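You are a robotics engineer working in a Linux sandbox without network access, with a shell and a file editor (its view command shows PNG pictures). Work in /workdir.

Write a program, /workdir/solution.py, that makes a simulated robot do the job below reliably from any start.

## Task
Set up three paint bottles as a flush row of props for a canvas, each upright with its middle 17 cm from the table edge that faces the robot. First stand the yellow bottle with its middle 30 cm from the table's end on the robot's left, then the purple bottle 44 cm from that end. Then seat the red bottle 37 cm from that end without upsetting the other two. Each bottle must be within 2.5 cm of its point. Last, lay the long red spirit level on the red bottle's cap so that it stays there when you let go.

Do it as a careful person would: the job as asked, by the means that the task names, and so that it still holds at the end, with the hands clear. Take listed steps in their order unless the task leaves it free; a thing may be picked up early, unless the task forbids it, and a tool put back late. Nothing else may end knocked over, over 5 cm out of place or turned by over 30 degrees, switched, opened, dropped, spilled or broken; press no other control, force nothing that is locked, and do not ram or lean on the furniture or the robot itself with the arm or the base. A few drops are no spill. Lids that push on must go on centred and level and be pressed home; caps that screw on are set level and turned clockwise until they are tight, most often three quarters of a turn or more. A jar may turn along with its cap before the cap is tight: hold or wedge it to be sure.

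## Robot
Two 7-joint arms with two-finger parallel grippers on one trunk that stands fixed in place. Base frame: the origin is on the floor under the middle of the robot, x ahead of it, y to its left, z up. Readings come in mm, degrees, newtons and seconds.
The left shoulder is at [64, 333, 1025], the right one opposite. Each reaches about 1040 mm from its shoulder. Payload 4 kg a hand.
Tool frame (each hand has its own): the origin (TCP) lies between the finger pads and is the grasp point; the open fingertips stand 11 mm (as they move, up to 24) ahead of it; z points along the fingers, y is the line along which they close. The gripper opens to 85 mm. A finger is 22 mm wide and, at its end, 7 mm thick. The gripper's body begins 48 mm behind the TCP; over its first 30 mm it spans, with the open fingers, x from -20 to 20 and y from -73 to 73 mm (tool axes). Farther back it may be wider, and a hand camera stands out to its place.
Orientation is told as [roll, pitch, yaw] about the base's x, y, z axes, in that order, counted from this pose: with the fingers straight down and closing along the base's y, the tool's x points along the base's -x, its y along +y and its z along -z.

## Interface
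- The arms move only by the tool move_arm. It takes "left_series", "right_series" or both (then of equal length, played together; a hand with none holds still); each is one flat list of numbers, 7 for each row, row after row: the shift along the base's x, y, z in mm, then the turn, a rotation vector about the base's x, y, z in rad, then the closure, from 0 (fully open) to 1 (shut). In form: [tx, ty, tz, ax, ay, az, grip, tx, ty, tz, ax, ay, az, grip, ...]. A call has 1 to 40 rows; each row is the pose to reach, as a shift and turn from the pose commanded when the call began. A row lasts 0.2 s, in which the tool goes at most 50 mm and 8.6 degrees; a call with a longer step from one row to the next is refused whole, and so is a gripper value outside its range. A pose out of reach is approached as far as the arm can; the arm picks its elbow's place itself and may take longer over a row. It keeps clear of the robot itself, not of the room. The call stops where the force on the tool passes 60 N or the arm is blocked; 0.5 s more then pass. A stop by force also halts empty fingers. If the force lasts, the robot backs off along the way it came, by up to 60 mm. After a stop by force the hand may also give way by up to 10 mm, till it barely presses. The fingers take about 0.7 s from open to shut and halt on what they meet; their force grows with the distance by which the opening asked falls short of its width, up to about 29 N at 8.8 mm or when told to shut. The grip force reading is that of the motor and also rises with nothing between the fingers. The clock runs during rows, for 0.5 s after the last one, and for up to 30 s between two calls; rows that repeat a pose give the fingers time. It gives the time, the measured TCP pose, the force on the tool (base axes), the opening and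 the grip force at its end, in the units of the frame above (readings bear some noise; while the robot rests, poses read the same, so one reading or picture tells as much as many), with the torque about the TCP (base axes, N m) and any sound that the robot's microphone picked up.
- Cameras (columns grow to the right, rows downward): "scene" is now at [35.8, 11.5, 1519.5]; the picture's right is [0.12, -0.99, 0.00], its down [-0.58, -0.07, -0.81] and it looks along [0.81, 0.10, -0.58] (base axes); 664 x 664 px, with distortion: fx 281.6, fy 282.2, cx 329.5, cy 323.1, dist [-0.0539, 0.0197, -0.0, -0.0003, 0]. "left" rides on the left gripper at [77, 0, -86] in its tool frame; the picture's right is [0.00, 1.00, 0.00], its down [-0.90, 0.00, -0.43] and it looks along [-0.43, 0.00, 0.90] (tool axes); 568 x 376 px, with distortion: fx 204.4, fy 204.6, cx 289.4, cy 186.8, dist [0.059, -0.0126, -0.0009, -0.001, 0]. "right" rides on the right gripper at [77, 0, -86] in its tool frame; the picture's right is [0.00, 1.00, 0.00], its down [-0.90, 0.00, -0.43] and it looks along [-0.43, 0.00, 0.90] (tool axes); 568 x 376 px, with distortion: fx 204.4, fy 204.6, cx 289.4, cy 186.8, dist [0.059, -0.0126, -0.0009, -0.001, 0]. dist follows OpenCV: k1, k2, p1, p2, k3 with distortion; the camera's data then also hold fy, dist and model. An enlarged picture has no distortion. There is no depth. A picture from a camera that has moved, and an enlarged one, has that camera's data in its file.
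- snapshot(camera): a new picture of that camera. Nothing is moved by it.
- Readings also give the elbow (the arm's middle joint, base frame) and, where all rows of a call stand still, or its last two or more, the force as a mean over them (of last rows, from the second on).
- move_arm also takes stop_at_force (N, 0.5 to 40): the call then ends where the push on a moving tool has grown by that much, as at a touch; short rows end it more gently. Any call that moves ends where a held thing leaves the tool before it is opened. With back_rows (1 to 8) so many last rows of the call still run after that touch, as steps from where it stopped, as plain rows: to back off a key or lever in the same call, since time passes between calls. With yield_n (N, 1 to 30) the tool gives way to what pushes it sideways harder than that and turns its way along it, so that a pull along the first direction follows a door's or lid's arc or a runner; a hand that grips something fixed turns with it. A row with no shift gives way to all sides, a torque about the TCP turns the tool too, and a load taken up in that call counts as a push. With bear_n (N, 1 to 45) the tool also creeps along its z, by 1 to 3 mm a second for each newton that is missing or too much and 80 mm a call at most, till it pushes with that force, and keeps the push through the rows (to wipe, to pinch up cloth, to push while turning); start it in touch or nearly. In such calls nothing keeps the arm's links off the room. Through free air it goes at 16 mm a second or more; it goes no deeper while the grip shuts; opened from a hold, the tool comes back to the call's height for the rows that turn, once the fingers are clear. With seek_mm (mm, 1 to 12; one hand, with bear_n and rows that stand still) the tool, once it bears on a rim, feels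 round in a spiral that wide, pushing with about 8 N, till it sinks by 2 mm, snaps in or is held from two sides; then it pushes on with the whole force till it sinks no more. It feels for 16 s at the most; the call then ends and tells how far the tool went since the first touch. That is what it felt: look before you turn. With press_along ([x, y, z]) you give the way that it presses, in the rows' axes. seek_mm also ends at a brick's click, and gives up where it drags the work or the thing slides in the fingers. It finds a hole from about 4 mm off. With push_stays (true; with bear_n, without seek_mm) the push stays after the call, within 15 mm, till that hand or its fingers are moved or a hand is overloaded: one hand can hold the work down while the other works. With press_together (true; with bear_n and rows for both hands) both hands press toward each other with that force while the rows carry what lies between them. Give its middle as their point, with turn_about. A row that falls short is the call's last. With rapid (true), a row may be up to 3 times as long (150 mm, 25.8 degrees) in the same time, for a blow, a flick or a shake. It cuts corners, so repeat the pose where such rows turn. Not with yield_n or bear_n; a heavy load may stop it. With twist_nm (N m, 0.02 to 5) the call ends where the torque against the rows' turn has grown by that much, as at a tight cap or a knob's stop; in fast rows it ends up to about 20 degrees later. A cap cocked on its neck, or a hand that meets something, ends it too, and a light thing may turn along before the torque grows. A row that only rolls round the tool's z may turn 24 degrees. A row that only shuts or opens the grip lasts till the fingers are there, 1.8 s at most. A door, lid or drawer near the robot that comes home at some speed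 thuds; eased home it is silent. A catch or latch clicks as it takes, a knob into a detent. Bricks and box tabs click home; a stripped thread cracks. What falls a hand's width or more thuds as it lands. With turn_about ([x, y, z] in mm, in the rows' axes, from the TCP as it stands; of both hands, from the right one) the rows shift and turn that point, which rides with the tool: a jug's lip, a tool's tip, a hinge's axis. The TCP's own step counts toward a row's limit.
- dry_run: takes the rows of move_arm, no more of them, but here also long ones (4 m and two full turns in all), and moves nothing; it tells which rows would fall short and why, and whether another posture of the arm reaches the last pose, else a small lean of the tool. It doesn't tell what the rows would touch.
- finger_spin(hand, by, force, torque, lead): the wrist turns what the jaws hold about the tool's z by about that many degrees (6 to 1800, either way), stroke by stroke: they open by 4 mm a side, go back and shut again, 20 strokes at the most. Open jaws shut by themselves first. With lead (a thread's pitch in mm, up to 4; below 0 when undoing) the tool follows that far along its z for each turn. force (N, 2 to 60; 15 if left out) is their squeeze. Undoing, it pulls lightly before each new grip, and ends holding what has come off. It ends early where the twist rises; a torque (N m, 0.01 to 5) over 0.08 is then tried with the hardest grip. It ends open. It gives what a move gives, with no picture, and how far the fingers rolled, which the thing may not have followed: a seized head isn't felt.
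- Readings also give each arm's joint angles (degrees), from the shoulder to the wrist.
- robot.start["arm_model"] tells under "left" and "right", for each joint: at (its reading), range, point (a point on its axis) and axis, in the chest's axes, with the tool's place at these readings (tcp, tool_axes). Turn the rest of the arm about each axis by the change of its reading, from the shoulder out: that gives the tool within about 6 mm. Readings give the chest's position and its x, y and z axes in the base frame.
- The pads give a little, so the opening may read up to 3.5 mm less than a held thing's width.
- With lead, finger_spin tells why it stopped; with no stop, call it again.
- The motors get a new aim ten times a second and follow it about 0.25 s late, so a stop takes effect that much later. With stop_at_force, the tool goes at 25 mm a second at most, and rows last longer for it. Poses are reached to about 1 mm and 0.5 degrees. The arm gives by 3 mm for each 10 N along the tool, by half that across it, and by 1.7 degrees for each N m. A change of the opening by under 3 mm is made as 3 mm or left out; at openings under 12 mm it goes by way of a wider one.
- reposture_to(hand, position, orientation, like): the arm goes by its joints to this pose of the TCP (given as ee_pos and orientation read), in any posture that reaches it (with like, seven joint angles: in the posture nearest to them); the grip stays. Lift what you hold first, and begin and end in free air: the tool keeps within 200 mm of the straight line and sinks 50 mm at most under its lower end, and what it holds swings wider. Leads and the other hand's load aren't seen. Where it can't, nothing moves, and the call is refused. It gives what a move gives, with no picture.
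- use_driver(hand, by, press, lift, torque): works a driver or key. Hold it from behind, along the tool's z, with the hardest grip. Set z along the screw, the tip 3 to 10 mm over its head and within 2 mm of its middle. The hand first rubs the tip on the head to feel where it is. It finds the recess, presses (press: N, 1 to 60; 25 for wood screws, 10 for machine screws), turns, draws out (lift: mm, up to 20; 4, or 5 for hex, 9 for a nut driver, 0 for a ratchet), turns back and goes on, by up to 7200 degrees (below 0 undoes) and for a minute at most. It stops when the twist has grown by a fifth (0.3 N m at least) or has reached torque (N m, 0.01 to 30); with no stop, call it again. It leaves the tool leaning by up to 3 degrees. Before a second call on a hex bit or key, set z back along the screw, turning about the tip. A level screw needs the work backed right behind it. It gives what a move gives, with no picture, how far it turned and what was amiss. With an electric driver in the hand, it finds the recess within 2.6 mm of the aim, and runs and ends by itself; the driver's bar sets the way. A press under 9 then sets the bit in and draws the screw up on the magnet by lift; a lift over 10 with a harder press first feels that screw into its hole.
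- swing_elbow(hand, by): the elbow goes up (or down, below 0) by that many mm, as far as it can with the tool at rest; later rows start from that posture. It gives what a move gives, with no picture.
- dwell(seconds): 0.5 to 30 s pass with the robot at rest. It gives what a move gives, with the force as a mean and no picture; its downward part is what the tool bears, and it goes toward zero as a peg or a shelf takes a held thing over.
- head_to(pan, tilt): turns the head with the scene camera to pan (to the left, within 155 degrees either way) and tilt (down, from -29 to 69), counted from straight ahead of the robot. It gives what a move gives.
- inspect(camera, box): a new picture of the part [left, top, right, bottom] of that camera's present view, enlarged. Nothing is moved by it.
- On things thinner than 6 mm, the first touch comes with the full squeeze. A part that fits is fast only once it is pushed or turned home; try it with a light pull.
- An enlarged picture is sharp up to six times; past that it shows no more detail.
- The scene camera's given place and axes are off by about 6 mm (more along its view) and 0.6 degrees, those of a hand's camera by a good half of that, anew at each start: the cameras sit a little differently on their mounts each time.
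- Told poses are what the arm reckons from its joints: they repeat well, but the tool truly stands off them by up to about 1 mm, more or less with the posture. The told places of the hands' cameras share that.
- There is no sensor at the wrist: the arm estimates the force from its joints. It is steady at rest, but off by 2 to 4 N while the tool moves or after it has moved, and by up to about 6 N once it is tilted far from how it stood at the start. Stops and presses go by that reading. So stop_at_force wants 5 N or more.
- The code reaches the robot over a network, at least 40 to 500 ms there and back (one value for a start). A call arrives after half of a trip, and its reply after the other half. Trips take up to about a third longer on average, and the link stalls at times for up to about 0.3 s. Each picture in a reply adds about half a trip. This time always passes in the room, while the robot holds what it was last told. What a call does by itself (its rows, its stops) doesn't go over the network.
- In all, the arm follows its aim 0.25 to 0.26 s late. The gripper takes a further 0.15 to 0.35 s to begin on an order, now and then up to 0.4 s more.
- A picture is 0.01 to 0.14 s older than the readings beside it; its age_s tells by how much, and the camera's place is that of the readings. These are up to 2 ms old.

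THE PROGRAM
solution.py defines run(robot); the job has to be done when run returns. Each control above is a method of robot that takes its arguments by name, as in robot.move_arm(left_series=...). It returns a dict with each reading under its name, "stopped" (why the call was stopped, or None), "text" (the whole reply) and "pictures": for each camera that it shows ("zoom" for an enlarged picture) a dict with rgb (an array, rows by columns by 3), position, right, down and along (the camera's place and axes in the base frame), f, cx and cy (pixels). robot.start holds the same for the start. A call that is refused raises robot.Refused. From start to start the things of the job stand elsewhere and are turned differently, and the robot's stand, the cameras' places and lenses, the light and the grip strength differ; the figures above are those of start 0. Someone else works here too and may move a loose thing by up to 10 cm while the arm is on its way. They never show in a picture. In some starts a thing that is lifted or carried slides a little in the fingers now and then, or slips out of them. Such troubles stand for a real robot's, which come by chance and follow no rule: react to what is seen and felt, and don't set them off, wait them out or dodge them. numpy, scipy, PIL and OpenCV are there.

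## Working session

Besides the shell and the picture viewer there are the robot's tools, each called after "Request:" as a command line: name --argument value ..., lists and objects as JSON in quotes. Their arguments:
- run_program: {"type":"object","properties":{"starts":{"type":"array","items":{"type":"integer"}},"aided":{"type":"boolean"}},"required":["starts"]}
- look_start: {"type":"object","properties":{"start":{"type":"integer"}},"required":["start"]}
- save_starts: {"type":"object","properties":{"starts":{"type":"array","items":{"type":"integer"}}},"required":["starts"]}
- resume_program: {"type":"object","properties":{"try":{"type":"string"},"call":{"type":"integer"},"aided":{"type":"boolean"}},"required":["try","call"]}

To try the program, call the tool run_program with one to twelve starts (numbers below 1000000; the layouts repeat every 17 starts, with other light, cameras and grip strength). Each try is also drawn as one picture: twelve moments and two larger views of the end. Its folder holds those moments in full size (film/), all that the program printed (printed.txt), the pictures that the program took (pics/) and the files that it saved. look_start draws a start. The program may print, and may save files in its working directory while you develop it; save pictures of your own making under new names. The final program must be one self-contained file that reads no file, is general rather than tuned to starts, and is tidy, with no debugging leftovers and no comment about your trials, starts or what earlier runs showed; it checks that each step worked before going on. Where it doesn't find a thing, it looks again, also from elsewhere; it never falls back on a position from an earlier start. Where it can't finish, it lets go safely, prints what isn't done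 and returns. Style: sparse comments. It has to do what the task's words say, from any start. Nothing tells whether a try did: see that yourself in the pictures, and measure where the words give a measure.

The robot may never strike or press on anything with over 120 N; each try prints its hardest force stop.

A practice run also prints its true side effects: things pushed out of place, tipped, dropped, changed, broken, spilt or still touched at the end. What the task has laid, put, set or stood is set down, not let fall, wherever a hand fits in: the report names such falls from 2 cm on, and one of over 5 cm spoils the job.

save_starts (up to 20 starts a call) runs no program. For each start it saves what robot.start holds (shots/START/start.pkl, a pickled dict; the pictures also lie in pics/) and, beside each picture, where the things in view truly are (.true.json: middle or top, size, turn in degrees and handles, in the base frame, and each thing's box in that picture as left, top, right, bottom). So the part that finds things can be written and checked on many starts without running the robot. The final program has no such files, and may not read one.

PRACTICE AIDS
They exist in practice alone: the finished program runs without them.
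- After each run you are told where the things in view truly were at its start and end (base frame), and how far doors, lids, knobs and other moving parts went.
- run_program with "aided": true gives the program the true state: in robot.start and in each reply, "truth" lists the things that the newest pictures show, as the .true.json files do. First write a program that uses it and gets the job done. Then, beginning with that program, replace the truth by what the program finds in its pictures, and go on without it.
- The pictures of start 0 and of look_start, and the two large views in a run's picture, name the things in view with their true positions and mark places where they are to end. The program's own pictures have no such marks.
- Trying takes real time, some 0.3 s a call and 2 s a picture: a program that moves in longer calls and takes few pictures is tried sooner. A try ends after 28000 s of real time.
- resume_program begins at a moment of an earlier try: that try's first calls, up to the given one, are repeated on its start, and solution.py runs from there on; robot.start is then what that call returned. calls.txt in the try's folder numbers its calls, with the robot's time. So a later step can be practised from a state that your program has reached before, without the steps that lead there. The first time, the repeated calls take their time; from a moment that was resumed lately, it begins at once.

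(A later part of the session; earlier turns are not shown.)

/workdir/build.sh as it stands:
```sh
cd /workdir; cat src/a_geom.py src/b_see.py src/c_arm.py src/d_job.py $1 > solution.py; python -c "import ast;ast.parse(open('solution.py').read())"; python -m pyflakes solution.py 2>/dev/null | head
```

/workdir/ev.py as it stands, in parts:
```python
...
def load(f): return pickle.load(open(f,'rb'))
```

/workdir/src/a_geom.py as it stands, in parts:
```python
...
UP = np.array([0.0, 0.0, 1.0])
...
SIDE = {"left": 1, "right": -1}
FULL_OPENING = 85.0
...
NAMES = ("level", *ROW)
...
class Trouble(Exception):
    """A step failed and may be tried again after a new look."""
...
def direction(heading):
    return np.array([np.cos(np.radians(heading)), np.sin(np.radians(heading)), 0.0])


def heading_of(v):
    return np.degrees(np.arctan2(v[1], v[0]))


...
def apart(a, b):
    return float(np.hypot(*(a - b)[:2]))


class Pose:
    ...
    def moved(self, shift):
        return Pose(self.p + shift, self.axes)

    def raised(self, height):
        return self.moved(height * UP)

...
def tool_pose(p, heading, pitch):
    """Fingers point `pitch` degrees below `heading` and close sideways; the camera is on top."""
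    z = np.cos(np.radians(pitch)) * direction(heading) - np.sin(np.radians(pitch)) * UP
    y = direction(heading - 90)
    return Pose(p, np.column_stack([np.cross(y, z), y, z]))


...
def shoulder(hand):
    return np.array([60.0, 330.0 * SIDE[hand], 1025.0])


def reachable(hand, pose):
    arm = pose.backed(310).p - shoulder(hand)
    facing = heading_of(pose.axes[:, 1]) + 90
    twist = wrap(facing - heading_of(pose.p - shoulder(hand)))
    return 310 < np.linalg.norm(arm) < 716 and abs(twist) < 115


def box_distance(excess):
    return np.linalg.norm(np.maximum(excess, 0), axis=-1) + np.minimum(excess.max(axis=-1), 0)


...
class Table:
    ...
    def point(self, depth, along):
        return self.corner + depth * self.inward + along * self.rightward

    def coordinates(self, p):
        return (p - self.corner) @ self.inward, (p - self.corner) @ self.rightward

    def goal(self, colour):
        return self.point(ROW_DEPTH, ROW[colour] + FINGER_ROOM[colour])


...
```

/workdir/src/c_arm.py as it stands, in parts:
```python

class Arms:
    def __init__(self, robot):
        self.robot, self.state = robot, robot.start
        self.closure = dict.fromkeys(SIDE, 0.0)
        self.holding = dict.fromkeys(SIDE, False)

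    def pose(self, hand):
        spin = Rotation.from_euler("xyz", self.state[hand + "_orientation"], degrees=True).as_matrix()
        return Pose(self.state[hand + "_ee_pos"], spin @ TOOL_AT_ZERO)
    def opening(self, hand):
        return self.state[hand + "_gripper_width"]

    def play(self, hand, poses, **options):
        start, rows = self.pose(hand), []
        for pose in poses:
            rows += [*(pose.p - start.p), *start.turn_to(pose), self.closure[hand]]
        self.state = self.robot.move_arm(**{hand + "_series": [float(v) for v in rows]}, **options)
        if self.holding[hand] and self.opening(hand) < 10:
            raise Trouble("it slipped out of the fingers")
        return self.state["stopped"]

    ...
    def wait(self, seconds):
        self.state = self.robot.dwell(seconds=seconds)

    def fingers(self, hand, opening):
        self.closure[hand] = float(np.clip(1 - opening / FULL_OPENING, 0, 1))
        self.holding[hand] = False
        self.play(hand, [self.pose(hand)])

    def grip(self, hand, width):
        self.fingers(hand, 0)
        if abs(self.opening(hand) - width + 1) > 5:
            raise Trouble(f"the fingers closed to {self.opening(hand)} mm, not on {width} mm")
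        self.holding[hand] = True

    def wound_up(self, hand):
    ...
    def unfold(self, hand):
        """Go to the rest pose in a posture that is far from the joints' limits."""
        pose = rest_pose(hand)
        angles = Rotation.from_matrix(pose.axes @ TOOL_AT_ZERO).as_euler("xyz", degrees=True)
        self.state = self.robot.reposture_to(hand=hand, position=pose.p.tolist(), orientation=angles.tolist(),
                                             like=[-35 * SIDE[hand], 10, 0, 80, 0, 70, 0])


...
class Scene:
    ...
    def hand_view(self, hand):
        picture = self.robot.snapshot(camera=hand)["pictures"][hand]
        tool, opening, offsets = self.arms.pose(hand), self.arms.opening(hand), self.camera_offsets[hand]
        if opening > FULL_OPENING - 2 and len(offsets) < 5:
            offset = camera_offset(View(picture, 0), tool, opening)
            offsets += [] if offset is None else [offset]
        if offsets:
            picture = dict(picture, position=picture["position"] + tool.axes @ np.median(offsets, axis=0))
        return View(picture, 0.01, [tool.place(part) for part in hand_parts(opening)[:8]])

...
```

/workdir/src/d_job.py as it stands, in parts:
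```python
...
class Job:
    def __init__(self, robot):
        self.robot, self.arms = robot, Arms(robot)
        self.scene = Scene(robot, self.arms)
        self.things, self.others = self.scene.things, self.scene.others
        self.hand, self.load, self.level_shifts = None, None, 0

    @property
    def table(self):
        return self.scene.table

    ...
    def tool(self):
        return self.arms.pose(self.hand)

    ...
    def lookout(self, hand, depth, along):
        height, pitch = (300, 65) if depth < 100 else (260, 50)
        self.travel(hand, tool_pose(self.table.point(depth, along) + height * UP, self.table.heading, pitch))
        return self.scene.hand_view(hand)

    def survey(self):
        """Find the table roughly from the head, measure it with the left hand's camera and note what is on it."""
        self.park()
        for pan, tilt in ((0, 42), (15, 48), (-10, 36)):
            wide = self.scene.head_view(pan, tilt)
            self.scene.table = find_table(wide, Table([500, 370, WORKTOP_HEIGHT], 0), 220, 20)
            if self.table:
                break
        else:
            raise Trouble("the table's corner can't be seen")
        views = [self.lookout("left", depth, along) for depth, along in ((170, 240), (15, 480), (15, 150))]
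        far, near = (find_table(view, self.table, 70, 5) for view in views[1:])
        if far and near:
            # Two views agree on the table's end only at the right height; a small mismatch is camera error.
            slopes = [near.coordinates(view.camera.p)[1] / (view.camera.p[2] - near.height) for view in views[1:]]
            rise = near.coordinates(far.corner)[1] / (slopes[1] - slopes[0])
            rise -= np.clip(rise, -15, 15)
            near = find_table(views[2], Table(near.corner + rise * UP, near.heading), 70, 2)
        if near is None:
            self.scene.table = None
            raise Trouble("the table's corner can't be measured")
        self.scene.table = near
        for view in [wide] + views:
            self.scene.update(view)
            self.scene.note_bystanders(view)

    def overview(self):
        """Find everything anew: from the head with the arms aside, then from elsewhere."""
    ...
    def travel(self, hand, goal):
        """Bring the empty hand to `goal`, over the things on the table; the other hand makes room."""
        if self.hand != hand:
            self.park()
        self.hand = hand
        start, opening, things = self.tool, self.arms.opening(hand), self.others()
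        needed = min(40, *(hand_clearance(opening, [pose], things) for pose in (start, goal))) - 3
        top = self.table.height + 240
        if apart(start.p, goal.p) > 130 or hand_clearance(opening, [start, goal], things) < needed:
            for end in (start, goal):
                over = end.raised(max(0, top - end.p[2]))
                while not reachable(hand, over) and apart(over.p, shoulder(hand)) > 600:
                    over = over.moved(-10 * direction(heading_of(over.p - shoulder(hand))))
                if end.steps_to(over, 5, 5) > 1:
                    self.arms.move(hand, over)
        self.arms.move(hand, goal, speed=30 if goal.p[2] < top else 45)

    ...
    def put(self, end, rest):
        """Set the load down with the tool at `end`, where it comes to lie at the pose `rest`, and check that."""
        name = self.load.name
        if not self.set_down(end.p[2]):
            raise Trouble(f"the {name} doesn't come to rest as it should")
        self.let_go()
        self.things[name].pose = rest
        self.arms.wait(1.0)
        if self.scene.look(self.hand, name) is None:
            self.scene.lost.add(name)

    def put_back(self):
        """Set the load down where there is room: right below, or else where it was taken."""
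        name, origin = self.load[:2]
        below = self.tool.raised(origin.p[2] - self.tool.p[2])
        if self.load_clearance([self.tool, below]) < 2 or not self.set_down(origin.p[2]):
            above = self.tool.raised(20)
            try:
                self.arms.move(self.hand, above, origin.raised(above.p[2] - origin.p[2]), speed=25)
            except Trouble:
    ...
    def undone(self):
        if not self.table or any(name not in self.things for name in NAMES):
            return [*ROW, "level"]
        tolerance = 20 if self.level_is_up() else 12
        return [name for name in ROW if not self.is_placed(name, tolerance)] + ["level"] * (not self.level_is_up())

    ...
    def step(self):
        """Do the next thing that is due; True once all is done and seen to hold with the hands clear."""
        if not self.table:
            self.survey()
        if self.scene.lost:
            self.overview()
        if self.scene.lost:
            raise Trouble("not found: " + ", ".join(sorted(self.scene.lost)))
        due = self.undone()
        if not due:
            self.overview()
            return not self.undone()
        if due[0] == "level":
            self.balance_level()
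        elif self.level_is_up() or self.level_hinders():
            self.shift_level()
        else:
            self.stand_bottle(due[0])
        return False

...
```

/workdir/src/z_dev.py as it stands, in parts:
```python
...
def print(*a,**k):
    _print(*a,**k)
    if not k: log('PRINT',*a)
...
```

```bash
cd /workdir && grep -n -B22 -A8 "blocked" runs/008_start11/log.txt | cut -c1-260; grep TABLE runs/008*/log.txt | cut -c1-200
```

```text
66-      see purple  ([711.1, -185.8, 962.0], 'up', 6)  belief [711.1, -185.8, 962.0]
67->> stand_bottle ['purple']
68-32 move_arm left 66.7 [578.7, 46.3, 1140.1] [0.2, 45.9, 165.8] w 73.3 F [-0.9, 0.5, -0.5] J [32, 11, -6, 95, 31, 35, -42]  
69-33 move_arm left 71.4 [440.1, 600.1, 1210.5] [0.2, 25.1, -159.7] w 73.3 F [0.4, -0.6, 1.2] J [-8, 4, 38, 78, -13, 76, 25]  
70-34 reposture_to left 74.7 [439.8, 599.7, 1209.6] [0.1, 25.1, -159.8] w 73.6 F [-0.2, -0.5, 0.3] J [-53, 4, -13, 77, -8, 75, 21]  
71-35 move_arm right 78.9 [639.1, -201.4, 1140.1] [0.3, 45.7, -167.5] w 85.1 F [-0.8, -1.0, 0.4] J [20, 9, 9, 96, -3, 29, 2]  
72-36 move_arm right 80.9 [637.9, -202.6, 1033.6] [-0.3, 46.4, -167.5] w 85.1 F [0.6, -1.6, 0.8] J [14, 15, 2, 110, -10, 8, 10]  
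73-37 snapshot right
74-      see purple thorough ([709.6, -189.5, 962.0], 'up', 5)  belief [709.6, -189.5, 962.0]
75-38 move_arm right 82.8 [637.9, -202.2, 1034.0] [-0.3, 46.3, -167.5] w 85.1 F [0.6, -1.5, 0.6] J [14, 15, 2, 110, -10, 8, 10]  
76-39 move_arm right 84.4 [665.1, -199.5, 1006.5] [0.1, 46.0, -167.2] w 85.1 F [1.1, -1.4, 1.0] J [12, 21, 1, 108, -10, 5, 10]  
77-40 snapshot right
78-      see purple thorough ([709.4, -189.8, 962.0], 'up', 4)  belief [709.4, -189.8, 962.0]
79-41 move_arm right 87.4 [703.9, -190.6, 967.8] [0.2, 45.9, -167.7] w 85.1 F [0.9, -0.2, 1.5] J [13, 29, 1, 103, -10, 2, 10]  
80->> take ['purple']
81-42 move_arm right 89.7 [703.9, -190.7, 968.0] [0.2, 45.9, -167.7] w 47.2 F [0.8, -0.3, 1.4] J [13, 29, 1, 103, -10, 2, 10]  
82-      T purple [710.0, -189.0, 962.0] 101.0 0
83-43 snapshot right
84->> carry []
85-44 move_arm right 93.1 [705.8, -190.9, 1026.8] [0.2, 47.1, -167.7] w 29.0 F [-1.1, -2.3, 13.1] J [15, 24, 4, 99, -10, 10, 9]  
86-      T purple [711.0, -190.0, 962.0] 91.0 1
87-45 move_arm right 94.2 [705.5, -191.0, 1026.7] [0.2, 47.4, -167.8] w 29.0 F [-2.9, -3.5, 27.0] J [15, 24, 4, 100, -10, 9, 9]  
88:46 move_arm right 95.9 [707.5, -190.5, 1026.7] [0.3, 46.9, -167.7] w 29.0 F [-0.3, -1.6, 0.0] J [15, 24, 4, 99, -9, 10, 9] stopped in row 2 (right hand): the arm was blocked; the commanded pose is now th 
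89-      T purple [713.0, -190.0, 962.0] 91.0 1
90:PRINT Trouble: stopped in row 2 (right hand): the arm was blocked
91->> free_hand []
92-47 dwell right 97.7 [707.3, -190.6, 1026.6] [0.3, 47.0, -167.7] w 29.0 F [0.3, -1.4, 0.2] J [15, 24, 4, 99, -9, 10, 9]  
93->> put_back []
94-48 move_arm right 99.0 [707.3, -190.6, 1026.7] [0.4, 47.1, -167.7] w 29.0 F [0.4, -1.6, 0.8] J [15, 24, 4, 99, -9, 10, 9] stopped in row 3 (right hand): the force on the tool changed by as much as was a 
95-49 move_arm right 100.4 [707.3, -190.6, 1026.7] [0.4, 47.1, -167.7] w 29.0 F [0.8, -1.7, 0.9] J [15, 24, 4, 99, -9, 10, 8] stopped in row 3 (right hand): the force on the tool changed by as much as was a 
96-      T purple [713.0, -190.0, 962.0] 90.0 1
97-50 snapshot right
98-      see red  ([890.3, -42.4, 962.0], 'up', 5)  belief [890.3, -42.4, 962.0]
runs/008_start0/log.txt:TABLE [529.9, 420.3, 900.0] 0.3 [[-1.6, 1.0, -4.2]] {'level': [594.7, 110.4, 926.0], 'yellow': [755.0, 270.3, 962.0], 'purple': [710.8, -87.0, 962.0], 'red': [930.9, -5.0, 962.
runs/008_start10/log.txt:TABLE [480.8, 371.5, 900.0] 0.1 [[3.2, 4.0, -5.6]] {'level': [523.4, -60.0, 926.0], 'yellow': [683.8, 220.9, 962.0], 'purple': [674.3, -252.5, 962.0], 'red': [895.0, -28.0, 96
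runs/008_start11/log.txt:TABLE [478.4, 322.3, 900.0] 0.5 [[0.2, 3.0, -2.6]] {'level': [557.8, -202.0, 926.0], 'yellow': [704.9, 171.6, 962.0], 'purple': [710.4, -186.3, 962.0], 'red': [890.3, -40.9, 9
runs/008_start13/log.txt:TABLE [479.3, 372.5, 900.0] -0.2 [[1.4, -0.4, 5.8]] {'level': [573.1, 0.1, 926.0], 'yellow': [682.6, 221.0, 962.0], 'purple': [697.6, -139.0, 962.0], 'red': [905.5, 65.9, 962.
runs/008_start14/log.txt:TABLE [478.0, 371.4, 900.0] 0.3 [[-1.2, 3.2, 5.0]] {'level': [512.2, 88.2, 926.0], 'yellow': [599.6, 220.8, 962.0], 'purple': [598.5, -165.1, 962.0], 'red': [815.4, -42.5, 962
runs/008_start16/log.txt:TABLE [480.3, 370.6, 900.0] -0.1 [[3.0, -1.8, -5.8]] {'level': [598.8, -1.2, 926.0], 'yellow': [709.9, 219.9, 962.0], 'purple': [671.5, -292.5, 962.0], 'red': [912.2, -14.4, 9
runs/008_start2/log.txt:TABLE [530.1, 372.1, 900.0] -0.0 [[-8.4, 1.4, -0.8]] {'level': [554.7, 1.2, 926.0], 'yellow': [666.4, 220.6, 962.0], 'purple': [624.4, -241.2, 962.0], 'red': [862.9, 24.8, 962.
runs/008_start6/log.txt:TABLE [428.4, 420.6, 900.0] 0.1 [[4.4, -1.2, 1.4]] {'level': [491.6, 251.5, 926.0], 'yellow': [653.1, 270.0, 962.0], 'purple': [648.7, -205.7, 962.0], 'red': [868.6, 27.9, 962.
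```

```bash
cd /workdir && grep -h "reposture_to" runs/008*/log.txt | awk '{print $3, $(NF-6),$(NF-5),$(NF-4),$(NF-3),$(NF-2),$(NF-1),$NF}' | sort | uniq -c | sort -k2,2 -k3,3 | head -90; sed -n 40,50p runs/008_start11/calls.txt | cut -c1-400
```

```text
      1 left [-47, 5, -7, 77, -8, 75, 21]
      1 left [-48, 5, -7, 77, -8, 76, 21]
      1 left [-48, 5, -7, 77, -8, 76, 22]
      1 left [-48, 5, -8, 77, -8, 76, 21]
      2 left [-48, 4, -7, 77, -8, 75, 21]
      1 left [-49, 4, -8, 77, -8, 75, 21]
      1 left [-49, 4, -8, 77, -8, 75, 22]
      1 left [-49, 4, -9, 77, -8, 75, 21]
      1 left [-49, 5, -8, 77, -8, 76, 21]
      2 left [-50, 4, -10, 77, -8, 75, 21]
      3 left [-50, 5, -10, 77, -8, 75, 21]
      1 left [-51, 4, -10, 77, -8, 75, 21]
      1 left [-51, 5, -11, 77, -8, 75, 21]
      2 left [-51, 5, -10, 77, -8, 75, 21]
      1 left [-52, 4, -12, 77, -8, 75, 20]
      1 left [-52, 5, -11, 77, -8, 75, 21]
      1 left [-52, 5, -12, 77, -8, 75, 21]
      1 left [-53, 4, -13, 77, -8, 75, 21]
      1 left [-53, 5, -13, 77, -7, 75, 21]
      1 left [-53, 5, -13, 77, -8, 75, 20]
      1 left [-53, 5, -13, 77, -8, 75, 21]
      1 left [-54, 5, -14, 77, -7, 75, 20]
      1 left [-54, 5, -14, 77, -8, 75, 20]
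      1 right [-2, 4, 44, 78, -14, 76, 26]
      1 right [-3, 4, 42, 78, -13, 76, 25]
      1 right [-3, 4, 43, 78, -14, 76, 26]
      1 right [-4, 4, 41, 79, -13, 76, 25]
      1 right [-4, 4, 41, 79, -13, 76, 26]
      2 right [-4, 4, 42, 78, -13, 76, 26]
      2 right [-4, 4, 42, 79, -14, 76, 26]
      1 right [-6, 4, 39, 78, -13, 76, 26]
      1 right [-6, 4, 40, 78, -13, 76, 26]
      1 right [-7, 4, 38, 78, -13, 76, 25]
      1 right [-7, 4, 38, 79, -13, 76, 25]
      1 right [-7, 4, 39, 78, -13, 76, 26]
      1 right [-8, 4, 37, 78, -13, 76, 25]
      1 right [-9, 4, 36, 78, -13, 76, 26]
      1 right [-9, 4, 36, 79, -13, 75, 25]
      1 right [-9, 4, 37, 78, -13, 76, 26]
      2 right [-9, 4, 36, 78, -13, 76, 25]
      1 right [126, -4, 170, 78, -10, 75, 25]
      1 right [129, -4, 174, 78, -10, 75, 26]
      1 right [129, -4, 174, 78, -10, 76, 26]
      1 right [131, -4, 176, 77, -10, 76, 26]
      1 right [131, -4, 176, 78, -10, 75, 26]
      1 right [131, -4, 176, 78, -10, 76, 26]
40 84.7 s snapshot
41 87.4 s move_arm
42 89.7 s move_arm
43 89.9 s snapshot
44 93.1 s move_arm
45 94.2 s move_arm
46 95.9 s move_arm
47 97.7 s dwell
48 99.0 s move_arm
49 100.4 s move_arm
50 100.6 s snapshot
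```

```bash
cd /workdir && python - <<'EOF'
import re
def sub(path, a, b):
    s=open(path).read(); assert s.count(a)==1,(path,a,s.count(a)); open(path,'w').write(s.replace(a,b))
sub('src/a_geom.py','''def box_distance(excess):''','''def within_reach(hand, pose):
    """`pose`, drawn in toward the shoulder if it is too far off."""
    while not reachable(hand, pose) and apart(pose.p, shoulder(hand)) > 500:
        pose = pose.moved(-10 * direction(heading_of(pose.p - shoulder(hand))))
    return pose


def box_distance(excess):''')
sub('src/a_geom.py','''    def goal(self, colour):''','''    def lies_behind(self, eye, p):
        """Whether the table top is the backdrop of `p` as seen from `eye`."""
        return p[2] < eye[2] and min(self.coordinates(eye + (p - eye) * (self.height - eye[2]) / (p - eye)[2])) > 40

    def goal(self, colour):''')
sub('src/c_arm.py','''        self.holding = dict.fromkeys(SIDE, False)

''','''        self.held_width = None

''')
sub('src/c_arm.py','''        if self.holding[hand] and self.opening(hand) < 10:''','''        if self.held_width and self.opening(hand) < self.held_width - 7:''')
sub('src/c_arm.py','''        self.holding[hand] = False
''','''        self.held_width = None
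''')
sub('src/c_arm.py','''        self.holding[hand] = True
''','''        self.held_width = self.opening(hand)
''')
sub('src/c_arm.py','''        self.state = self.robot.reposture_to(hand=hand, position=pose.p.tolist(), orientation=angles.tolist(),
                                             like=[-35 * SIDE[hand], 10, 0, 80, 0, 70, 0])''','''        self.state = self.robot.reposture_to(hand=hand, position=pose.p.tolist(), orientation=angles.tolist(),
                                             like=REST_JOINTS)''')
sub('src/c_arm.py','''class Arms:''','''REST_JOINTS = [-42, 5, 0, 77, -8, 75, 21]


class Arms:''')
sub('src/c_arm.py','''        if opening > FULL_OPENING - 2 and len(offsets) < 5:''','''        if opening > FULL_OPENING - 2 and len(offsets) < 5 and self.table.lies_behind(picture["position"], tool.p):''')
sub('src/d_job.py','''        self.travel(hand, tool_pose(self.table.point(depth, along) + height * UP, self.table.heading, pitch))
''','''        pose = tool_pose(self.table.point(depth, along) + height * UP, self.table.heading, pitch)
        self.travel(hand, within_reach(hand, pose))
''')
sub('src/d_job.py','''                over = end.raised(max(0, top - end.p[2]))
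                while not reachable(hand, over) and apart(over.p, shoulder(hand)) > 600:
                    over = over.moved(-10 * direction(heading_of(over.p - shoulder(hand))))
''','''                over = within_reach(hand, end.raised(max(0, top - end.p[2])))
''')
sub('src/d_job.py','''        if near is None:
            self.scene.table = None
            raise Trouble("the table's corner can't be measured")
        self.scene.table = near
''','''        if near is None:
            raise Trouble("the table's corner can't be measured")
        self.scene.table, self.surveyed = near, True
''')
sub('src/d_job.py','''        self.hand, self.load, self.level_shifts = None, None, 0
''','''        self.hand, self.load, self.surveyed, self.level_shifts = None, None, False, 0
''')
sub('src/d_job.py','''        if not self.table or any(name not in self.things for name in NAMES):''','''        if any(name not in self.things for name in NAMES):''')
sub('src/d_job.py','''        if not self.table:
            self.survey()''','''        if not self.surveyed:
            self.survey()''')
sub('src/d_job.py','''        if self.table:
            self.overview()''','''        if self.surveyed:
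            self.overview()''')
sub('src/d_job.py','''        self.arms.wait(1.0)
        filled = self.hand and self.arms.closure[self.hand] == 1 and self.arms.opening(self.hand) > 10
        if self.load:
            name = self.load.name
            if filled:
                self.put_back()
            self.scene.lost.add(name)
        elif filled:
            self.arms.fingers(self.hand, self.arms.opening(self.hand) + 16)
        self.load, self.arms.holding = None, dict.fromkeys(SIDE, False)
''','''        self.arms.wait(1.0)
        filled = self.hand and self.arms.closure[self.hand] == 1 and self.arms.opening(self.hand) > 10
        self.arms.held_width = self.arms.opening(self.hand) if filled else None
        if self.load:
            name = self.load.name
            if filled:
                self.put_back()
            self.scene.lost.add(name)
        elif filled:
            self.arms.fingers(self.hand, self.arms.opening(self.hand) + 16)
        self.load = None
''')
EOF
grep -n "holding" src/*.py; sh build.sh src/z_dev.py; sed -n 98,125p runs/008_start11/log.txt | cut -c1-220; cat ev_moves.py
```

```text
      see red  ([890.3, -42.4, 962.0], 'up', 5)  belief [890.3, -42.4, 962.0]
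      load slide 53.8 mid [712.2, -190.1, 967.0]
51 move_arm right 102.9 [707.3, -190.6, 1026.8] [0.4, 47.1, -167.7] w 56.4 F [0.9, -1.5, 0.4] J [15, 24, 4, 99, -9, 10, 8]  
      T purple [711.0, -191.0, 961.0] 91.0 0
52 move_arm right 104.4 [707.3, -190.6, 1026.8] [0.4, 47.1, -167.7] w 73.3 F [0.8, -1.5, 0.4] J [15, 24, 4, 99, -9, 10, 8]  
53 move_arm right 107.2 [638.5, -205.0, 1091.6] [0.3, 47.1, -167.7] w 73.6 F [0.1, -1.1, 1.0] J [19, 11, 9, 105, -6, 18, 5]  
>> overview []
54 move_arm right 108.4 [638.5, -204.6, 1140.4] [0.4, 47.0, -167.7] w 73.3 F [0.3, -1.3, 0.4] J [21, 9, 10, 98, -4, 26, 3]  
55 move_arm right 112.2 [440.4, -600.8, 1209.5] [-0.3, 25.1, 159.7] w 73.3 F [0.6, -0.7, -0.1] J [-9, 4, 36, 78, -13, 76, 25]  
56 reposture_to right 113.3 [440.0, -600.2, 1209.6] [-0.2, 25.1, 159.8] w 73.3 F [0.6, -0.5, 0.0] J [-9, 4, 36, 78, -13, 76, 25]  
58 inspect zoom
      see level thorough ([550.7, -199.1, 926.0], 'up', 22)  belief [559.9, -210.8, 926.0]
      see yellow thorough ([642.7, 34.0, 962.0], 'up', 24)  belief [651.2, 28.5, 962.0]
      see purple thorough ([706.0, -183.4, 962.0], 'up', 25)  belief [706.0, -183.4, 962.0]
      see red thorough ([882.0, -36.4, 962.0], 'up', 28)  belief [890.3, -42.4, 962.0]
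>> stand_bottle ['purple']
59 move_arm right 120.7 [633.0, -199.6, 1140.2] [0.3, 45.9, -167.0] w 73.3 F [0.4, -0.9, 1.0] J [25, 8, 14, 98, -6, 28, 5]  
60 move_arm right 122.6 [633.9, -200.0, 1034.3] [0.2, 46.0, -167.1] w 73.3 F [0.7, -0.3, 1.3] J [18, 15, 7, 110, -13, 9, 12]  
61 snapshot right
      see purple thorough ([711.2, -190.4, 962.0], 'up', 5)  belief [711.2, -190.4, 962.0]
62 move_arm right 124.8 [634.0, -199.6, 1034.3] [0.2, 45.9, -167.1] w 85.1 F [0.5, -0.3, 1.4] J [18, 15, 7, 110, -13, 9, 12]  
63 move_arm right 126.6 [666.6, -201.2, 1006.3] [0.2, 45.9, -167.1] w 85.1 F [0.8, -0.2, 1.6] J [13, 21, 2, 107, -14, 6, 15]  
64 snapshot right
      see purple thorough ([710.7, -190.4, 962.0], 'up', 4)  belief [710.7, -190.4, 962.0]
65 move_arm right 129.5 [705.7, -191.1, 967.8] [-0.5, 46.0, -167.6] w 85.1 F [1.0, -0.5, 1.2] J [10, 29, -2, 103, -14, 2, 15]  
>> take ['purple']
66 move_arm right 131.8 [705.3, -191.1, 968.2] [-0.5, 46.1, -167.6] w 45.9 F [0.6, -0.7, 1.2] J [10, 29, -2, 103, -14, 2, 15]  
      T purple [711.0, -190.0, 962.0] 90.0 0
import glob,re,ast,numpy as np,sys
for f in sorted(glob.glob(sys.argv[1]+'/log.txt')):
    last={}; tcp=None; line=''
    for l in open(f):
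        m=re.match(r'\s+T (\w+) (\[.*?\]) (\S+) (\S+)',l)
        if m:
            p=np.array(ast.literal_eval(m[2]))
            if m[1] in last and np.linalg.norm(p-last[m[1]])>8 and np.linalg.norm(p-tcp)>70: print(f,m[1],last[m[1]],p,m[4],'|',line[:110])
            last[m[1]]=p
        elif l[0].isdigit():
            line=l; tcp=np.array(ast.literal_eval(re.search(r'\[.*?\]',l)[0]))
```

```bash
cd /workdir && ls shots | tr '\n' ' '; ls shots/0 shots/0/pics; python - <<'EOF'
import json,glob
for s in range(17):
    d=json.load(open(glob.glob(f'shots/{s}/pics/*scene*.true.json')[0]))
    things=d if isinstance(d,list) else d.get('things',d)
    if s==0: print(json.dumps(things)[:2500])
    print(s,[ (t['name'],t.get('top') or t.get('centre'),t.get('yaw')) for t in things if 'edge' in t['name']])
EOF
```

```text
0 1 10 11 12 13 14 15 16 2 3 4 5 6 7 8 9 shots/0:
pics
start.pkl

shots/0/pics:
000_left.json
000_left.png
000_left.true.json
000_right.json
000_right.png
000_right.true.json
000_scene.json
000_scene.png
000_scene.true.json
[{"name": "yellow paint bottle", "centre": [754.0, 270.0, 961.0], "size": [49.0, 49.0, 123.0], "yaw": -90.0, "tilt": 0, "foot_top_z": [900.0, 1023.0], "box": [273, 315, 290, 345]}, {"name": "island front edge", "top": [655.0, -310.0, 900.0], "size": [1360.0, 220.0], "yaw": -90.0}, {"name": "violet paint bottle", "centre": [709.0, -87.0, 961.0], "size": [49.0, 49.0, 123.0], "yaw": -67.0, "tilt": 0, "foot_top_z": [900.0, 1023.0], "box": [380, 333, 399, 363]}, {"name": "red paint bottle", "centre": [927.0, -4.0, 961.0], "size": [49.0, 49.0, 123.0], "yaw": 61.0, "tilt": 0, "foot_top_z": [900.0, 1023.0], "box": [358, 295, 372, 322]}, {"name": "spirit level", "centre": [592.0, 114.0, 926.0], "size": [450.0, 22.0, 52.0], "yaw": 99.0, "tilt": 0,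 "foot_top_z": [900.0, 952.0], "box": [240, 363, 399, 384]}, {"name": "lid", "centre": [927.0, -4.0, 1018.0], "size": [30.0, 30.0, 16.0], "yaw": 61.0, "tilt": 0, "foot_top_z": [1010.0, 1026.0], "box": [362, 288, 371, 296]}, {"name": "lid", "centre": [709.0, -87.0, 1018.0], "size": [30.0, 30.0, 16.0], "yaw": -67.0, "tilt": 0, "foot_top_z": [1010.0, 1026.0], "box": [387, 325, 398, 335]}]
0 [('island front edge', [655.0, -310.0, 900.0], -90.0)]
1 [('island front edge', [655.0, -310.0, 900.0], -90.0)]
2 [('island front edge', [655.0, -360.0, 900.0], -90.0)]
3 []
4 [('island front edge', [655.0, -360.0, 900.0], -90.0)]
5 [('island front edge', [605.0, -310.0, 900.0], -90.0)]
6 [('island front edge', [555.0, -310.0, 900.0], -90.0)]
7 [('island front edge', [605.0, -310.0, 900.0], -90.0)]
8 [('island front edge', [655.0, -360.0, 900.0], -90.0)]
9 [('island front edge', [655.0, -360.0, 900.0], -90.0)]
10 []
11 []
12 []
13 [('island front edge', [605.0, -360.0, 900.0], -90.0)]
14 [('island front edge', [605.0, -360.0, 900.0], -90.0)]
15 [('island front edge', [555.0, -310.0, 900.0], -90.0)]
16 [('island front edge', [605.0, -360.0, 900.0], -90.0)]
```

Request:
run_program --starts '[17,18,19,20,21,22,23,24,25,26,28,29]' --aided true

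```text
start 17: the program ran to its end; ended at 194 s after 101 calls; force stops 0; side effects: none; picture: runs/009_start17/film.png
truly, at the start (base frame, mm): yellow paint bottle middle [754.0, 270.0, 961.0], turned -90.0 degrees; violet paint bottle middle [709.0, -87.0, 961.0], turned -67.0 degrees; red paint bottle middle [927.0, -4.0, 961.0], turned 61.0 degrees; spirit level middle [592.0, 114.0, 926.0], turned 99.0 degrees; lid middle [927.0, -4.0, 1018.0], turned 61.0 degrees; lid middle [709.0, -87.0, 1018.0], turned -67.0 degrees
truly, at the end (base frame, mm): yellow paint bottle middle [700.0, 126.0, 961.0], turned -92.0 degrees; island front edge top [655.0, -310.0, 900.0], turned -90.0 degrees; violet paint bottle middle [699.0, -21.0, 961.0], turned -73.0 degrees; red paint bottle middle [700.0, 53.0, 961.0], turned 40.0 degrees; spirit level middle [698.0, 50.0, 1052.0], turned 179.0 degrees; lid middle [700.0, 53.0, 1018.0], turned 40.0 degrees
truly, parts that move: left island drawer slides from 0 (shut) to 400 (open) mm: 0 at the start, 0 to 0 on the way, 0 at the end
The three bottles stand and the level lies on the red cap.

start 18: the program ran to its end; ended at 213 s after 100 calls; force stops 0; side effects: none; picture: runs/009_start18/film.png
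truly, at the start (base frame, mm): yellow paint bottle middle [675.0, 270.0, 961.0], turned -90.0 degrees; island front edge top [655.0, -310.0, 900.0], turned -90.0 degrees; violet paint bottle middle [658.0, -175.0, 961.0], turned -157.0 degrees; red paint bottle middle [875.0, -9.0, 961.0], turned 17.0 degrees; spirit level middle [561.0, -45.0, 926.0], turned -87.0 degrees; lid middle [875.0, -9.0, 1018.0], turned 17.0 degrees; lid middle [658.0, -175.0, 1018.0], turned -157.0 degrees
truly, at the end (base frame, mm): yellow paint bottle middle [698.0, 122.0, 961.0], turned -92.0 degrees; island front edge top [655.0, -310.0, 900.0], turned -90.0 degrees; violet paint bottle middle [700.0, -23.0, 961.0], turned -157.0 degrees; red paint bottle middle [700.0, 52.0, 961.0], turned -12.0 degrees; spirit level middle [699.0, 51.0, 1052.0], turned 0.0 degrees; lid middle [700.0, 52.0, 1018.0], turned -12.0 degrees
truly, parts that move: left island drawer slides from 0 (shut) to 400 (open) mm: 0 at the start, 0 to 0 on the way, 0 at the end
The three bottles stand and the level lies on the red cap.

start 19: the program ran to its end; ended at 258 s after 118 calls; force stops 0; side effects: none; picture: runs/009_start19/film.png
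truly, at the start (base frame, mm): yellow paint bottle middle [664.0, 220.0, 961.0], turned -90.0 degrees; island front edge top [655.0, -360.0, 900.0], turned -90.0 degrees; violet paint bottle middle [623.0, -241.0, 961.0], turned -100.0 degrees; red paint bottle middle [862.0, 24.0, 961.0], turned 65.0 degrees; spirit level middle [554.0, 0.0, 926.0], turned -90.0 degrees; lid middle [862.0, 24.0, 1018.0], turned 65.0 degrees; lid middle [664.0, 220.0, 1018.0], turned -90.0 degrees; lid middle [623.0, -241.0, 1018.0], turned -100.0 degrees
truly, at the end (base frame, mm): yellow paint bottle middle [702.0, 78.0, 961.0], turned -93.0 degrees; island front edge top [655.0, -360.0, 900.0], turned -90.0 degrees; violet paint bottle middle [701.0, -70.0, 961.0], turned -92.0 degrees; red paint bottle middle [701.0, 3.0, 961.0], turned 49.0 degrees; spirit level middle [701.0, 5.0, 1052.0], turned 0.0 degrees; lid middle [701.0, 3.0, 1018.0], turned 49.0 degrees
truly, parts that move: left island drawer slides from 0 (shut) to 400 (open) mm: 0 at the start, 0 to 0 on the way, 0 at the end
Trouble: it slipped out of the fingers
The three bottles stand and the level lies on the red cap.

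start 20: the program ran to its end; ended at 199 s after 100 calls; force stops 0; side effects: none; picture: runs/009_start20/film.png
truly, at the start (base frame, mm): yellow paint bottle middle [700.0, 192.0, 961.0], turned -90.0 degrees; island front edge top [655.0, -360.0, 900.0], turned -90.0 degrees; violet paint bottle middle [649.0, -238.0, 961.0], turned 44.0 degrees; red paint bottle middle [865.0, 17.0, 961.0], turned 150.0 degrees; spirit level middle [585.0, 127.0, 926.0], turned -76.0 degrees; lid middle [865.0, 17.0, 1018.0], turned 150.0 degrees; lid middle [649.0, -238.0, 1018.0], turned 44.0 degrees; lid middle [700.0, 192.0, 1018.0], turned -90.0 degrees; lid middle [800.0, -348.0, 1018.0], turned -90.0 degrees
truly, at the end (base frame, mm): yellow paint bottle middle [699.0, 76.0, 961.0], turned -92.0 degrees; island front edge top [655.0, -360.0, 900.0], turned -90.0 degrees; violet paint bottle middle [699.0, -72.0, 961.0], turned 49.0 degrees; red paint bottle middle [700.0, 2.0, 961.0], turned 126.0 degrees; spirit level middle [701.0, 1.0, 1052.0], turned 0.0 degrees; lid middle [700.0, 2.0, 1018.0], turned 126.0 degrees
truly, parts that move: left island drawer slides from 0 (shut) to 400 (open) mm: 0 at the start, 0 to 0 on the way, 0 at the end
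The three bottles stand and the level lies on the red cap.

start 21: the program ran to its end; ended at 295 s after 143 calls; force stops 0; side effects: none; picture: runs/009_start21/film.png
truly, at the start (base frame, mm): yellow paint bottle middle [744.0, 220.0, 961.0], turned -90.0 degrees; island front edge top [655.0, -360.0, 900.0], turned -90.0 degrees; violet paint bottle middle [680.0, -181.0, 961.0], turned -122.0 degrees; red paint bottle middle [868.0, 6.0, 961.0], turned -37.0 degrees; spirit level middle [746.0, 144.0, 926.0], turned 0.0 degrees; lid middle [868.0, 6.0, 1018.0], turned -37.0 degrees; lid middle [680.0, -181.0, 1018.0], turned -122.0 degrees; lid middle [744.0, 220.0, 1018.0], turned -90.0 degrees
truly, at the end (base frame, mm): yellow paint bottle middle [699.0, 75.0, 961.0], turned -88.0 degrees; island front edge top [655.0, -360.0, 900.0], turned -90.0 degrees; violet paint bottle middle [699.0, -72.0, 961.0], turned -121.0 degrees; red paint bottle middle [699.0, 2.0, 961.0], turned -60.0 degrees; spirit level middle [700.0, 2.0, 1052.0], turned -10.0 degrees; lid middle [699.0, 2.0, 1018.0], turned -60.0 degrees
truly, parts that move: left island drawer slides from 0 (shut) to 400 (open) mm: 0 at the start, 0 to 0 on the way, 0 at the end
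Trouble: no free way to carry the level
Trouble: no free way to carry the level
The three bottles stand and the level lies on the red cap.

start 22: the program ran to its end; ended at 216 s after 100 calls; force stops 0; side effects: none; picture: runs/009_start22/film.png
truly, at the start (base frame, mm): yellow paint bottle middle [615.0, 270.0, 961.0], turned -90.0 degrees; violet paint bottle middle [591.0, -110.0, 961.0], turned 71.0 degrees; red paint bottle middle [791.0, -2.0, 961.0], turned 76.0 degrees; spirit level middle [505.0, 50.0, 926.0], turned -90.0 degrees; lid middle [791.0, -2.0, 1018.0], turned 76.0 degrees; lid middle [591.0, -110.0, 1018.0], turned 71.0 degrees; lid middle [715.0, -270.0, 1018.0], turned -90.0 degrees; green paint bottle middle [715.0, -270.0, 961.0], turned -90.0 degrees
truly, at the end (base frame, mm): yellow paint bottle middle [648.0, 126.0, 961.0], turned -91.0 degrees; island front edge top [605.0, -310.0, 900.0], turned -90.0 degrees; violet paint bottle middle [648.0, -22.0, 961.0], turned 62.0 degrees; red paint bottle middle [649.0, 52.0, 961.0], turned 37.0 degrees; spirit level middle [649.0, 52.0, 1052.0], turned -1.0 degrees; lid middle [649.0, 52.0, 1018.0], turned 37.0 degrees; green rag middle [814.0, -654.0, 1007.0], its own corners [[902.0, -640.0, 911.0], [722.0, -657.0, 922.0], [739.0, -658.0, 962.0], [868.0, -683.0, 988.0]], 10% lying open
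truly, parts that move: left island drawer slides from 0 (shut) to 400 (open) mm: 0 at the start, 0 to 0 on the way, 0 at the end
The three bottles stand and the level lies on the red cap.

start 23: the program ran to its end; ended at 208 s after 103 calls; force stops 0; side effects: none; picture: runs/009_start23/film.png
truly, at the start (base frame, mm): yellow paint bottle middle [653.0, 270.0, 961.0], turned -90.0 degrees; island front edge top [555.0, -310.0, 900.0], turned -90.0 degrees; violet paint bottle middle [649.0, -206.0, 961.0], turned 93.0 degrees; red paint bottle middle [868.0, 28.0, 961.0], turned -8.0 degrees; spirit level middle [493.0, 251.0, 926.0], turned -78.0 degrees; lid middle [868.0, 28.0, 1018.0], turned -8.0 degrees; lid middle [649.0, -206.0, 1018.0], turned 93.0 degrees; lid middle [753.0, -270.0, 1018.0], turned -90.0 degrees
truly, at the end (base frame, mm): yellow paint bottle middle [597.0, 125.0, 961.0], turned -92.0 degrees; island front edge top [555.0, -310.0, 900.0], turned -90.0 degrees; violet paint bottle middle [598.0, -23.0, 961.0], turned 94.0 degrees; red paint bottle middle [596.0, 52.0, 961.0], turned -37.0 degrees; spirit level middle [597.0, 50.0, 1052.0], turned 0.0 degrees; lid middle [596.0, 52.0, 1018.0], turned -37.0 degrees; green rag middle [764.0, -654.0, 1007.0], its own corners [[852.0, -640.0, 911.0], [672.0, -657.0, 922.0], [689.0, -658.0, 962.0], [818.0, -683.0, 988.0]], 10% lying open; rag box flap middle [821.0, -737.0, 1112.0], turned to 0.0 degrees (shut 0.0, open 88.0); cardboard rag box middle [760.0, -737.0, 986.0], turned -90.0 degrees; used large cup middle [806.0, -530.0, 960.0], turned -90.0 degrees
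truly, parts that move: left island drawer slides from 0 (shut) to 400 (open) mm: 0 at the start, 0 to 0 on the way, 0 at the end; rag box flap turns from 0 (shut) to 88 (open) degrees: 0 at the start, 0 to 0 on the way, 0 at the end
The three bottles stand and the level lies on the red cap.

start 24: the program ran to its end; ended at 177 s after 97 calls; force stops 0; side effects: none; picture: runs/009_start24/film.png
truly, at the start (base frame, mm): yellow paint bottle middle [650.0, 240.0, 961.0], turned -90.0 degrees; island front edge top [605.0, -310.0, 900.0], turned -90.0 degrees; violet paint bottle middle [607.0, -212.0, 961.0], turned 179.0 degrees; red paint bottle middle [830.0, 17.0, 961.0], turned -102.0 degrees; spirit level middle [520.0, -18.0, 926.0], turned -91.0 degrees; lid middle [830.0, 17.0, 1018.0], turned -102.0 degrees; lid middle [607.0, -212.0, 1018.0], turned 179.0 degrees
truly, at the end (base frame, mm): yellow paint bottle middle [650.0, 127.0, 961.0], turned -88.0 degrees; island front edge top [605.0, -310.0, 900.0], turned -90.0 degrees; violet paint bottle middle [650.0, -20.0, 961.0], turned 180.0 degrees; red paint bottle middle [650.0, 53.0, 961.0], turned -134.0 degrees; spirit level middle [649.0, 53.0, 1052.0], turned -180.0 degrees; lid middle [650.0, 53.0, 1018.0], turned -134.0 degrees; green rag middle [814.0, -654.0, 1007.0], its own corners [[902.0, -640.0, 911.0], [722.0, -657.0, 922.0], [739.0, -658.0, 962.0], [868.0, -683.0, 988.0]], 10% lying open
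truly, parts that move: left island drawer slides from 0 (shut) to 400 (open) mm: 0 at the start, 0 to 0 on the way, 0 at the end
The three bottles stand and the level lies on the red cap.

start 25: the program ran to its end; ended at 191 s after 101 calls; force stops 0; side effects: none; picture: runs/009_start25/film.png
truly, at the start (base frame, mm): yellow paint bottle middle [749.0, 220.0, 961.0], turned -90.0 degrees; island front edge top [655.0, -360.0, 900.0], turned -90.0 degrees; violet paint bottle middle [711.0, -235.0, 961.0], turned 81.0 degrees; red paint bottle middle [931.0, -7.0, 961.0], turned -93.0 degrees; spirit level middle [598.0, 49.0, 926.0], turned -87.0 degrees; lid middle [931.0, -7.0, 1018.0], turned -93.0 degrees; lid middle [711.0, -235.0, 1018.0], turned 81.0 degrees
truly, at the end (base frame, mm): yellow paint bottle middle [700.0, 77.0, 961.0], turned -94.0 degrees; island front edge top [655.0, -360.0, 900.0], turned -90.0 degrees; violet paint bottle middle [701.0, -72.0, 961.0], turned 86.0 degrees; red paint bottle middle [700.0, 1.0, 961.0], turned -112.0 degrees; spirit level middle [700.0, -1.0, 1052.0], turned 0.0 degrees; lid middle [700.0, 1.0, 1018.0], turned -112.0 degrees
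truly, parts that move: left island drawer slides from 0 (shut) to 400 (open) mm: 0 at the start, 0 to 0 on the way, 0 at the end
The three bottles stand and the level lies on the red cap.

start 26: the program ran to its end; ended at 186 s after 97 calls; force stops 0; side effects: none; picture: runs/009_start26/film.png
truly, at the start (base frame, mm): yellow paint bottle middle [753.0, 220.0, 961.0], turned -90.0 degrees; island front edge top [655.0, -360.0, 900.0], turned -90.0 degrees; violet paint bottle middle [678.0, -202.0, 961.0], turned 170.0 degrees; red paint bottle middle [975.0, 20.0, 961.0], turned -111.0 degrees; spirit level middle [577.0, 59.0, 926.0], turned -99.0 degrees; lid middle [975.0, 20.0, 1018.0], turned -111.0 degrees; lid middle [678.0, -202.0, 1018.0], turned 170.0 degrees
truly, at the end (base frame, mm): yellow paint bottle middle [699.0, 77.0, 961.0], turned -94.0 degrees; island front edge top [655.0, -360.0, 900.0], turned -90.0 degrees; violet paint bottle middle [699.0, -70.0, 961.0], turned 173.0 degrees; red paint bottle middle [699.0, 3.0, 961.0], turned -131.0 degrees; spirit level middle [701.0, 4.0, 1052.0], turned -180.0 degrees; lid middle [699.0, 3.0, 1018.0], turned -131.0 degrees
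truly, parts that move: left island drawer slides from 0 (shut) to 400 (open) mm: 0 at the start, 0 to 0 on the way, 0 at the end
The three bottles stand and the level lies on the red cap.

start 28: the program ran to its end; ended at 410 s after 182 calls; force stops 0; side effects: none; picture: runs/009_start28/film.png
truly, at the start (base frame, mm): yellow paint bottle middle [705.0, 170.0, 961.0], turned -90.0 degrees; violet paint bottle middle [710.0, -190.0, 961.0], turned 101.0 degrees; red paint bottle middle [890.0, -45.0, 961.0], turned -105.0 degrees; spirit level middle [557.0, -205.0, 926.0], turned -85.0 degrees; lid middle [890.0, -45.0, 1018.0], turned -105.0 degrees; lid middle [705.0, 170.0, 1018.0], turned -90.0 degrees; lid middle [710.0, -190.0, 1018.0], turned 101.0 degrees
truly, at the end (base frame, mm): yellow paint bottle middle [648.0, 26.0, 961.0], turned -90.0 degrees; island front edge top [605.0, -410.0, 900.0], turned -90.0 degrees; violet paint bottle middle [652.0, -122.0, 961.0], turned 92.0 degrees; red paint bottle middle [652.0, -49.0, 961.0], turned -134.0 degrees; spirit level middle [651.0, -51.0, 1052.0], turned 0.0 degrees; lid middle [652.0, -49.0, 1018.0], turned -134.0 degrees
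truly, parts that move: left island drawer slides from 0 (shut) to 400 (open) mm: 0 at the start, 0 to 0 on the way, 0 at the end
Trouble: it slipped out of the fingers
Trouble: it slipped out of the fingers
Trouble: it slipped out of the fingers
Trouble: no free way to carry the level
The three bottles stand and the level lies on the red cap.

start 29: the program ran to its end; ended at 192 s after 98 calls; force stops 0; side effects: none; picture: runs/009_start29/film.png
truly, at the start (base frame, mm): yellow paint bottle middle [700.0, 151.0, 961.0], turned -90.0 degrees; island front edge top [655.0, -410.0, 900.0], turned -90.0 degrees; violet paint bottle middle [722.0, -227.0, 961.0], turned 66.0 degrees; red paint bottle middle [870.0, -109.0, 961.0], turned 97.0 degrees; spirit level middle [612.0, -106.0, 926.0], turned -99.0 degrees; lid middle [870.0, -109.0, 1018.0], turned 97.0 degrees; lid middle [722.0, -227.0, 1018.0], turned 66.0 degrees
truly, at the end (base frame, mm): yellow paint bottle middle [699.0, 25.0, 961.0], turned -96.0 degrees; island front edge top [655.0, -410.0, 900.0], turned -90.0 degrees; violet paint bottle middle [696.0, -122.0, 961.0], turned 65.0 degrees; red paint bottle middle [697.0, -49.0, 961.0], turned 74.0 degrees; spirit level middle [698.0, -48.0, 1052.0], turned 179.0 degrees; lid middle [697.0, -49.0, 1018.0], turned 74.0 degrees
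truly, parts that move: left island drawer slides from 0 (shut) to 400 (open) mm: 0 at the start, 0 to 0 on the way, 0 at the end
The three bottles stand and the level lies on the red cap.
```

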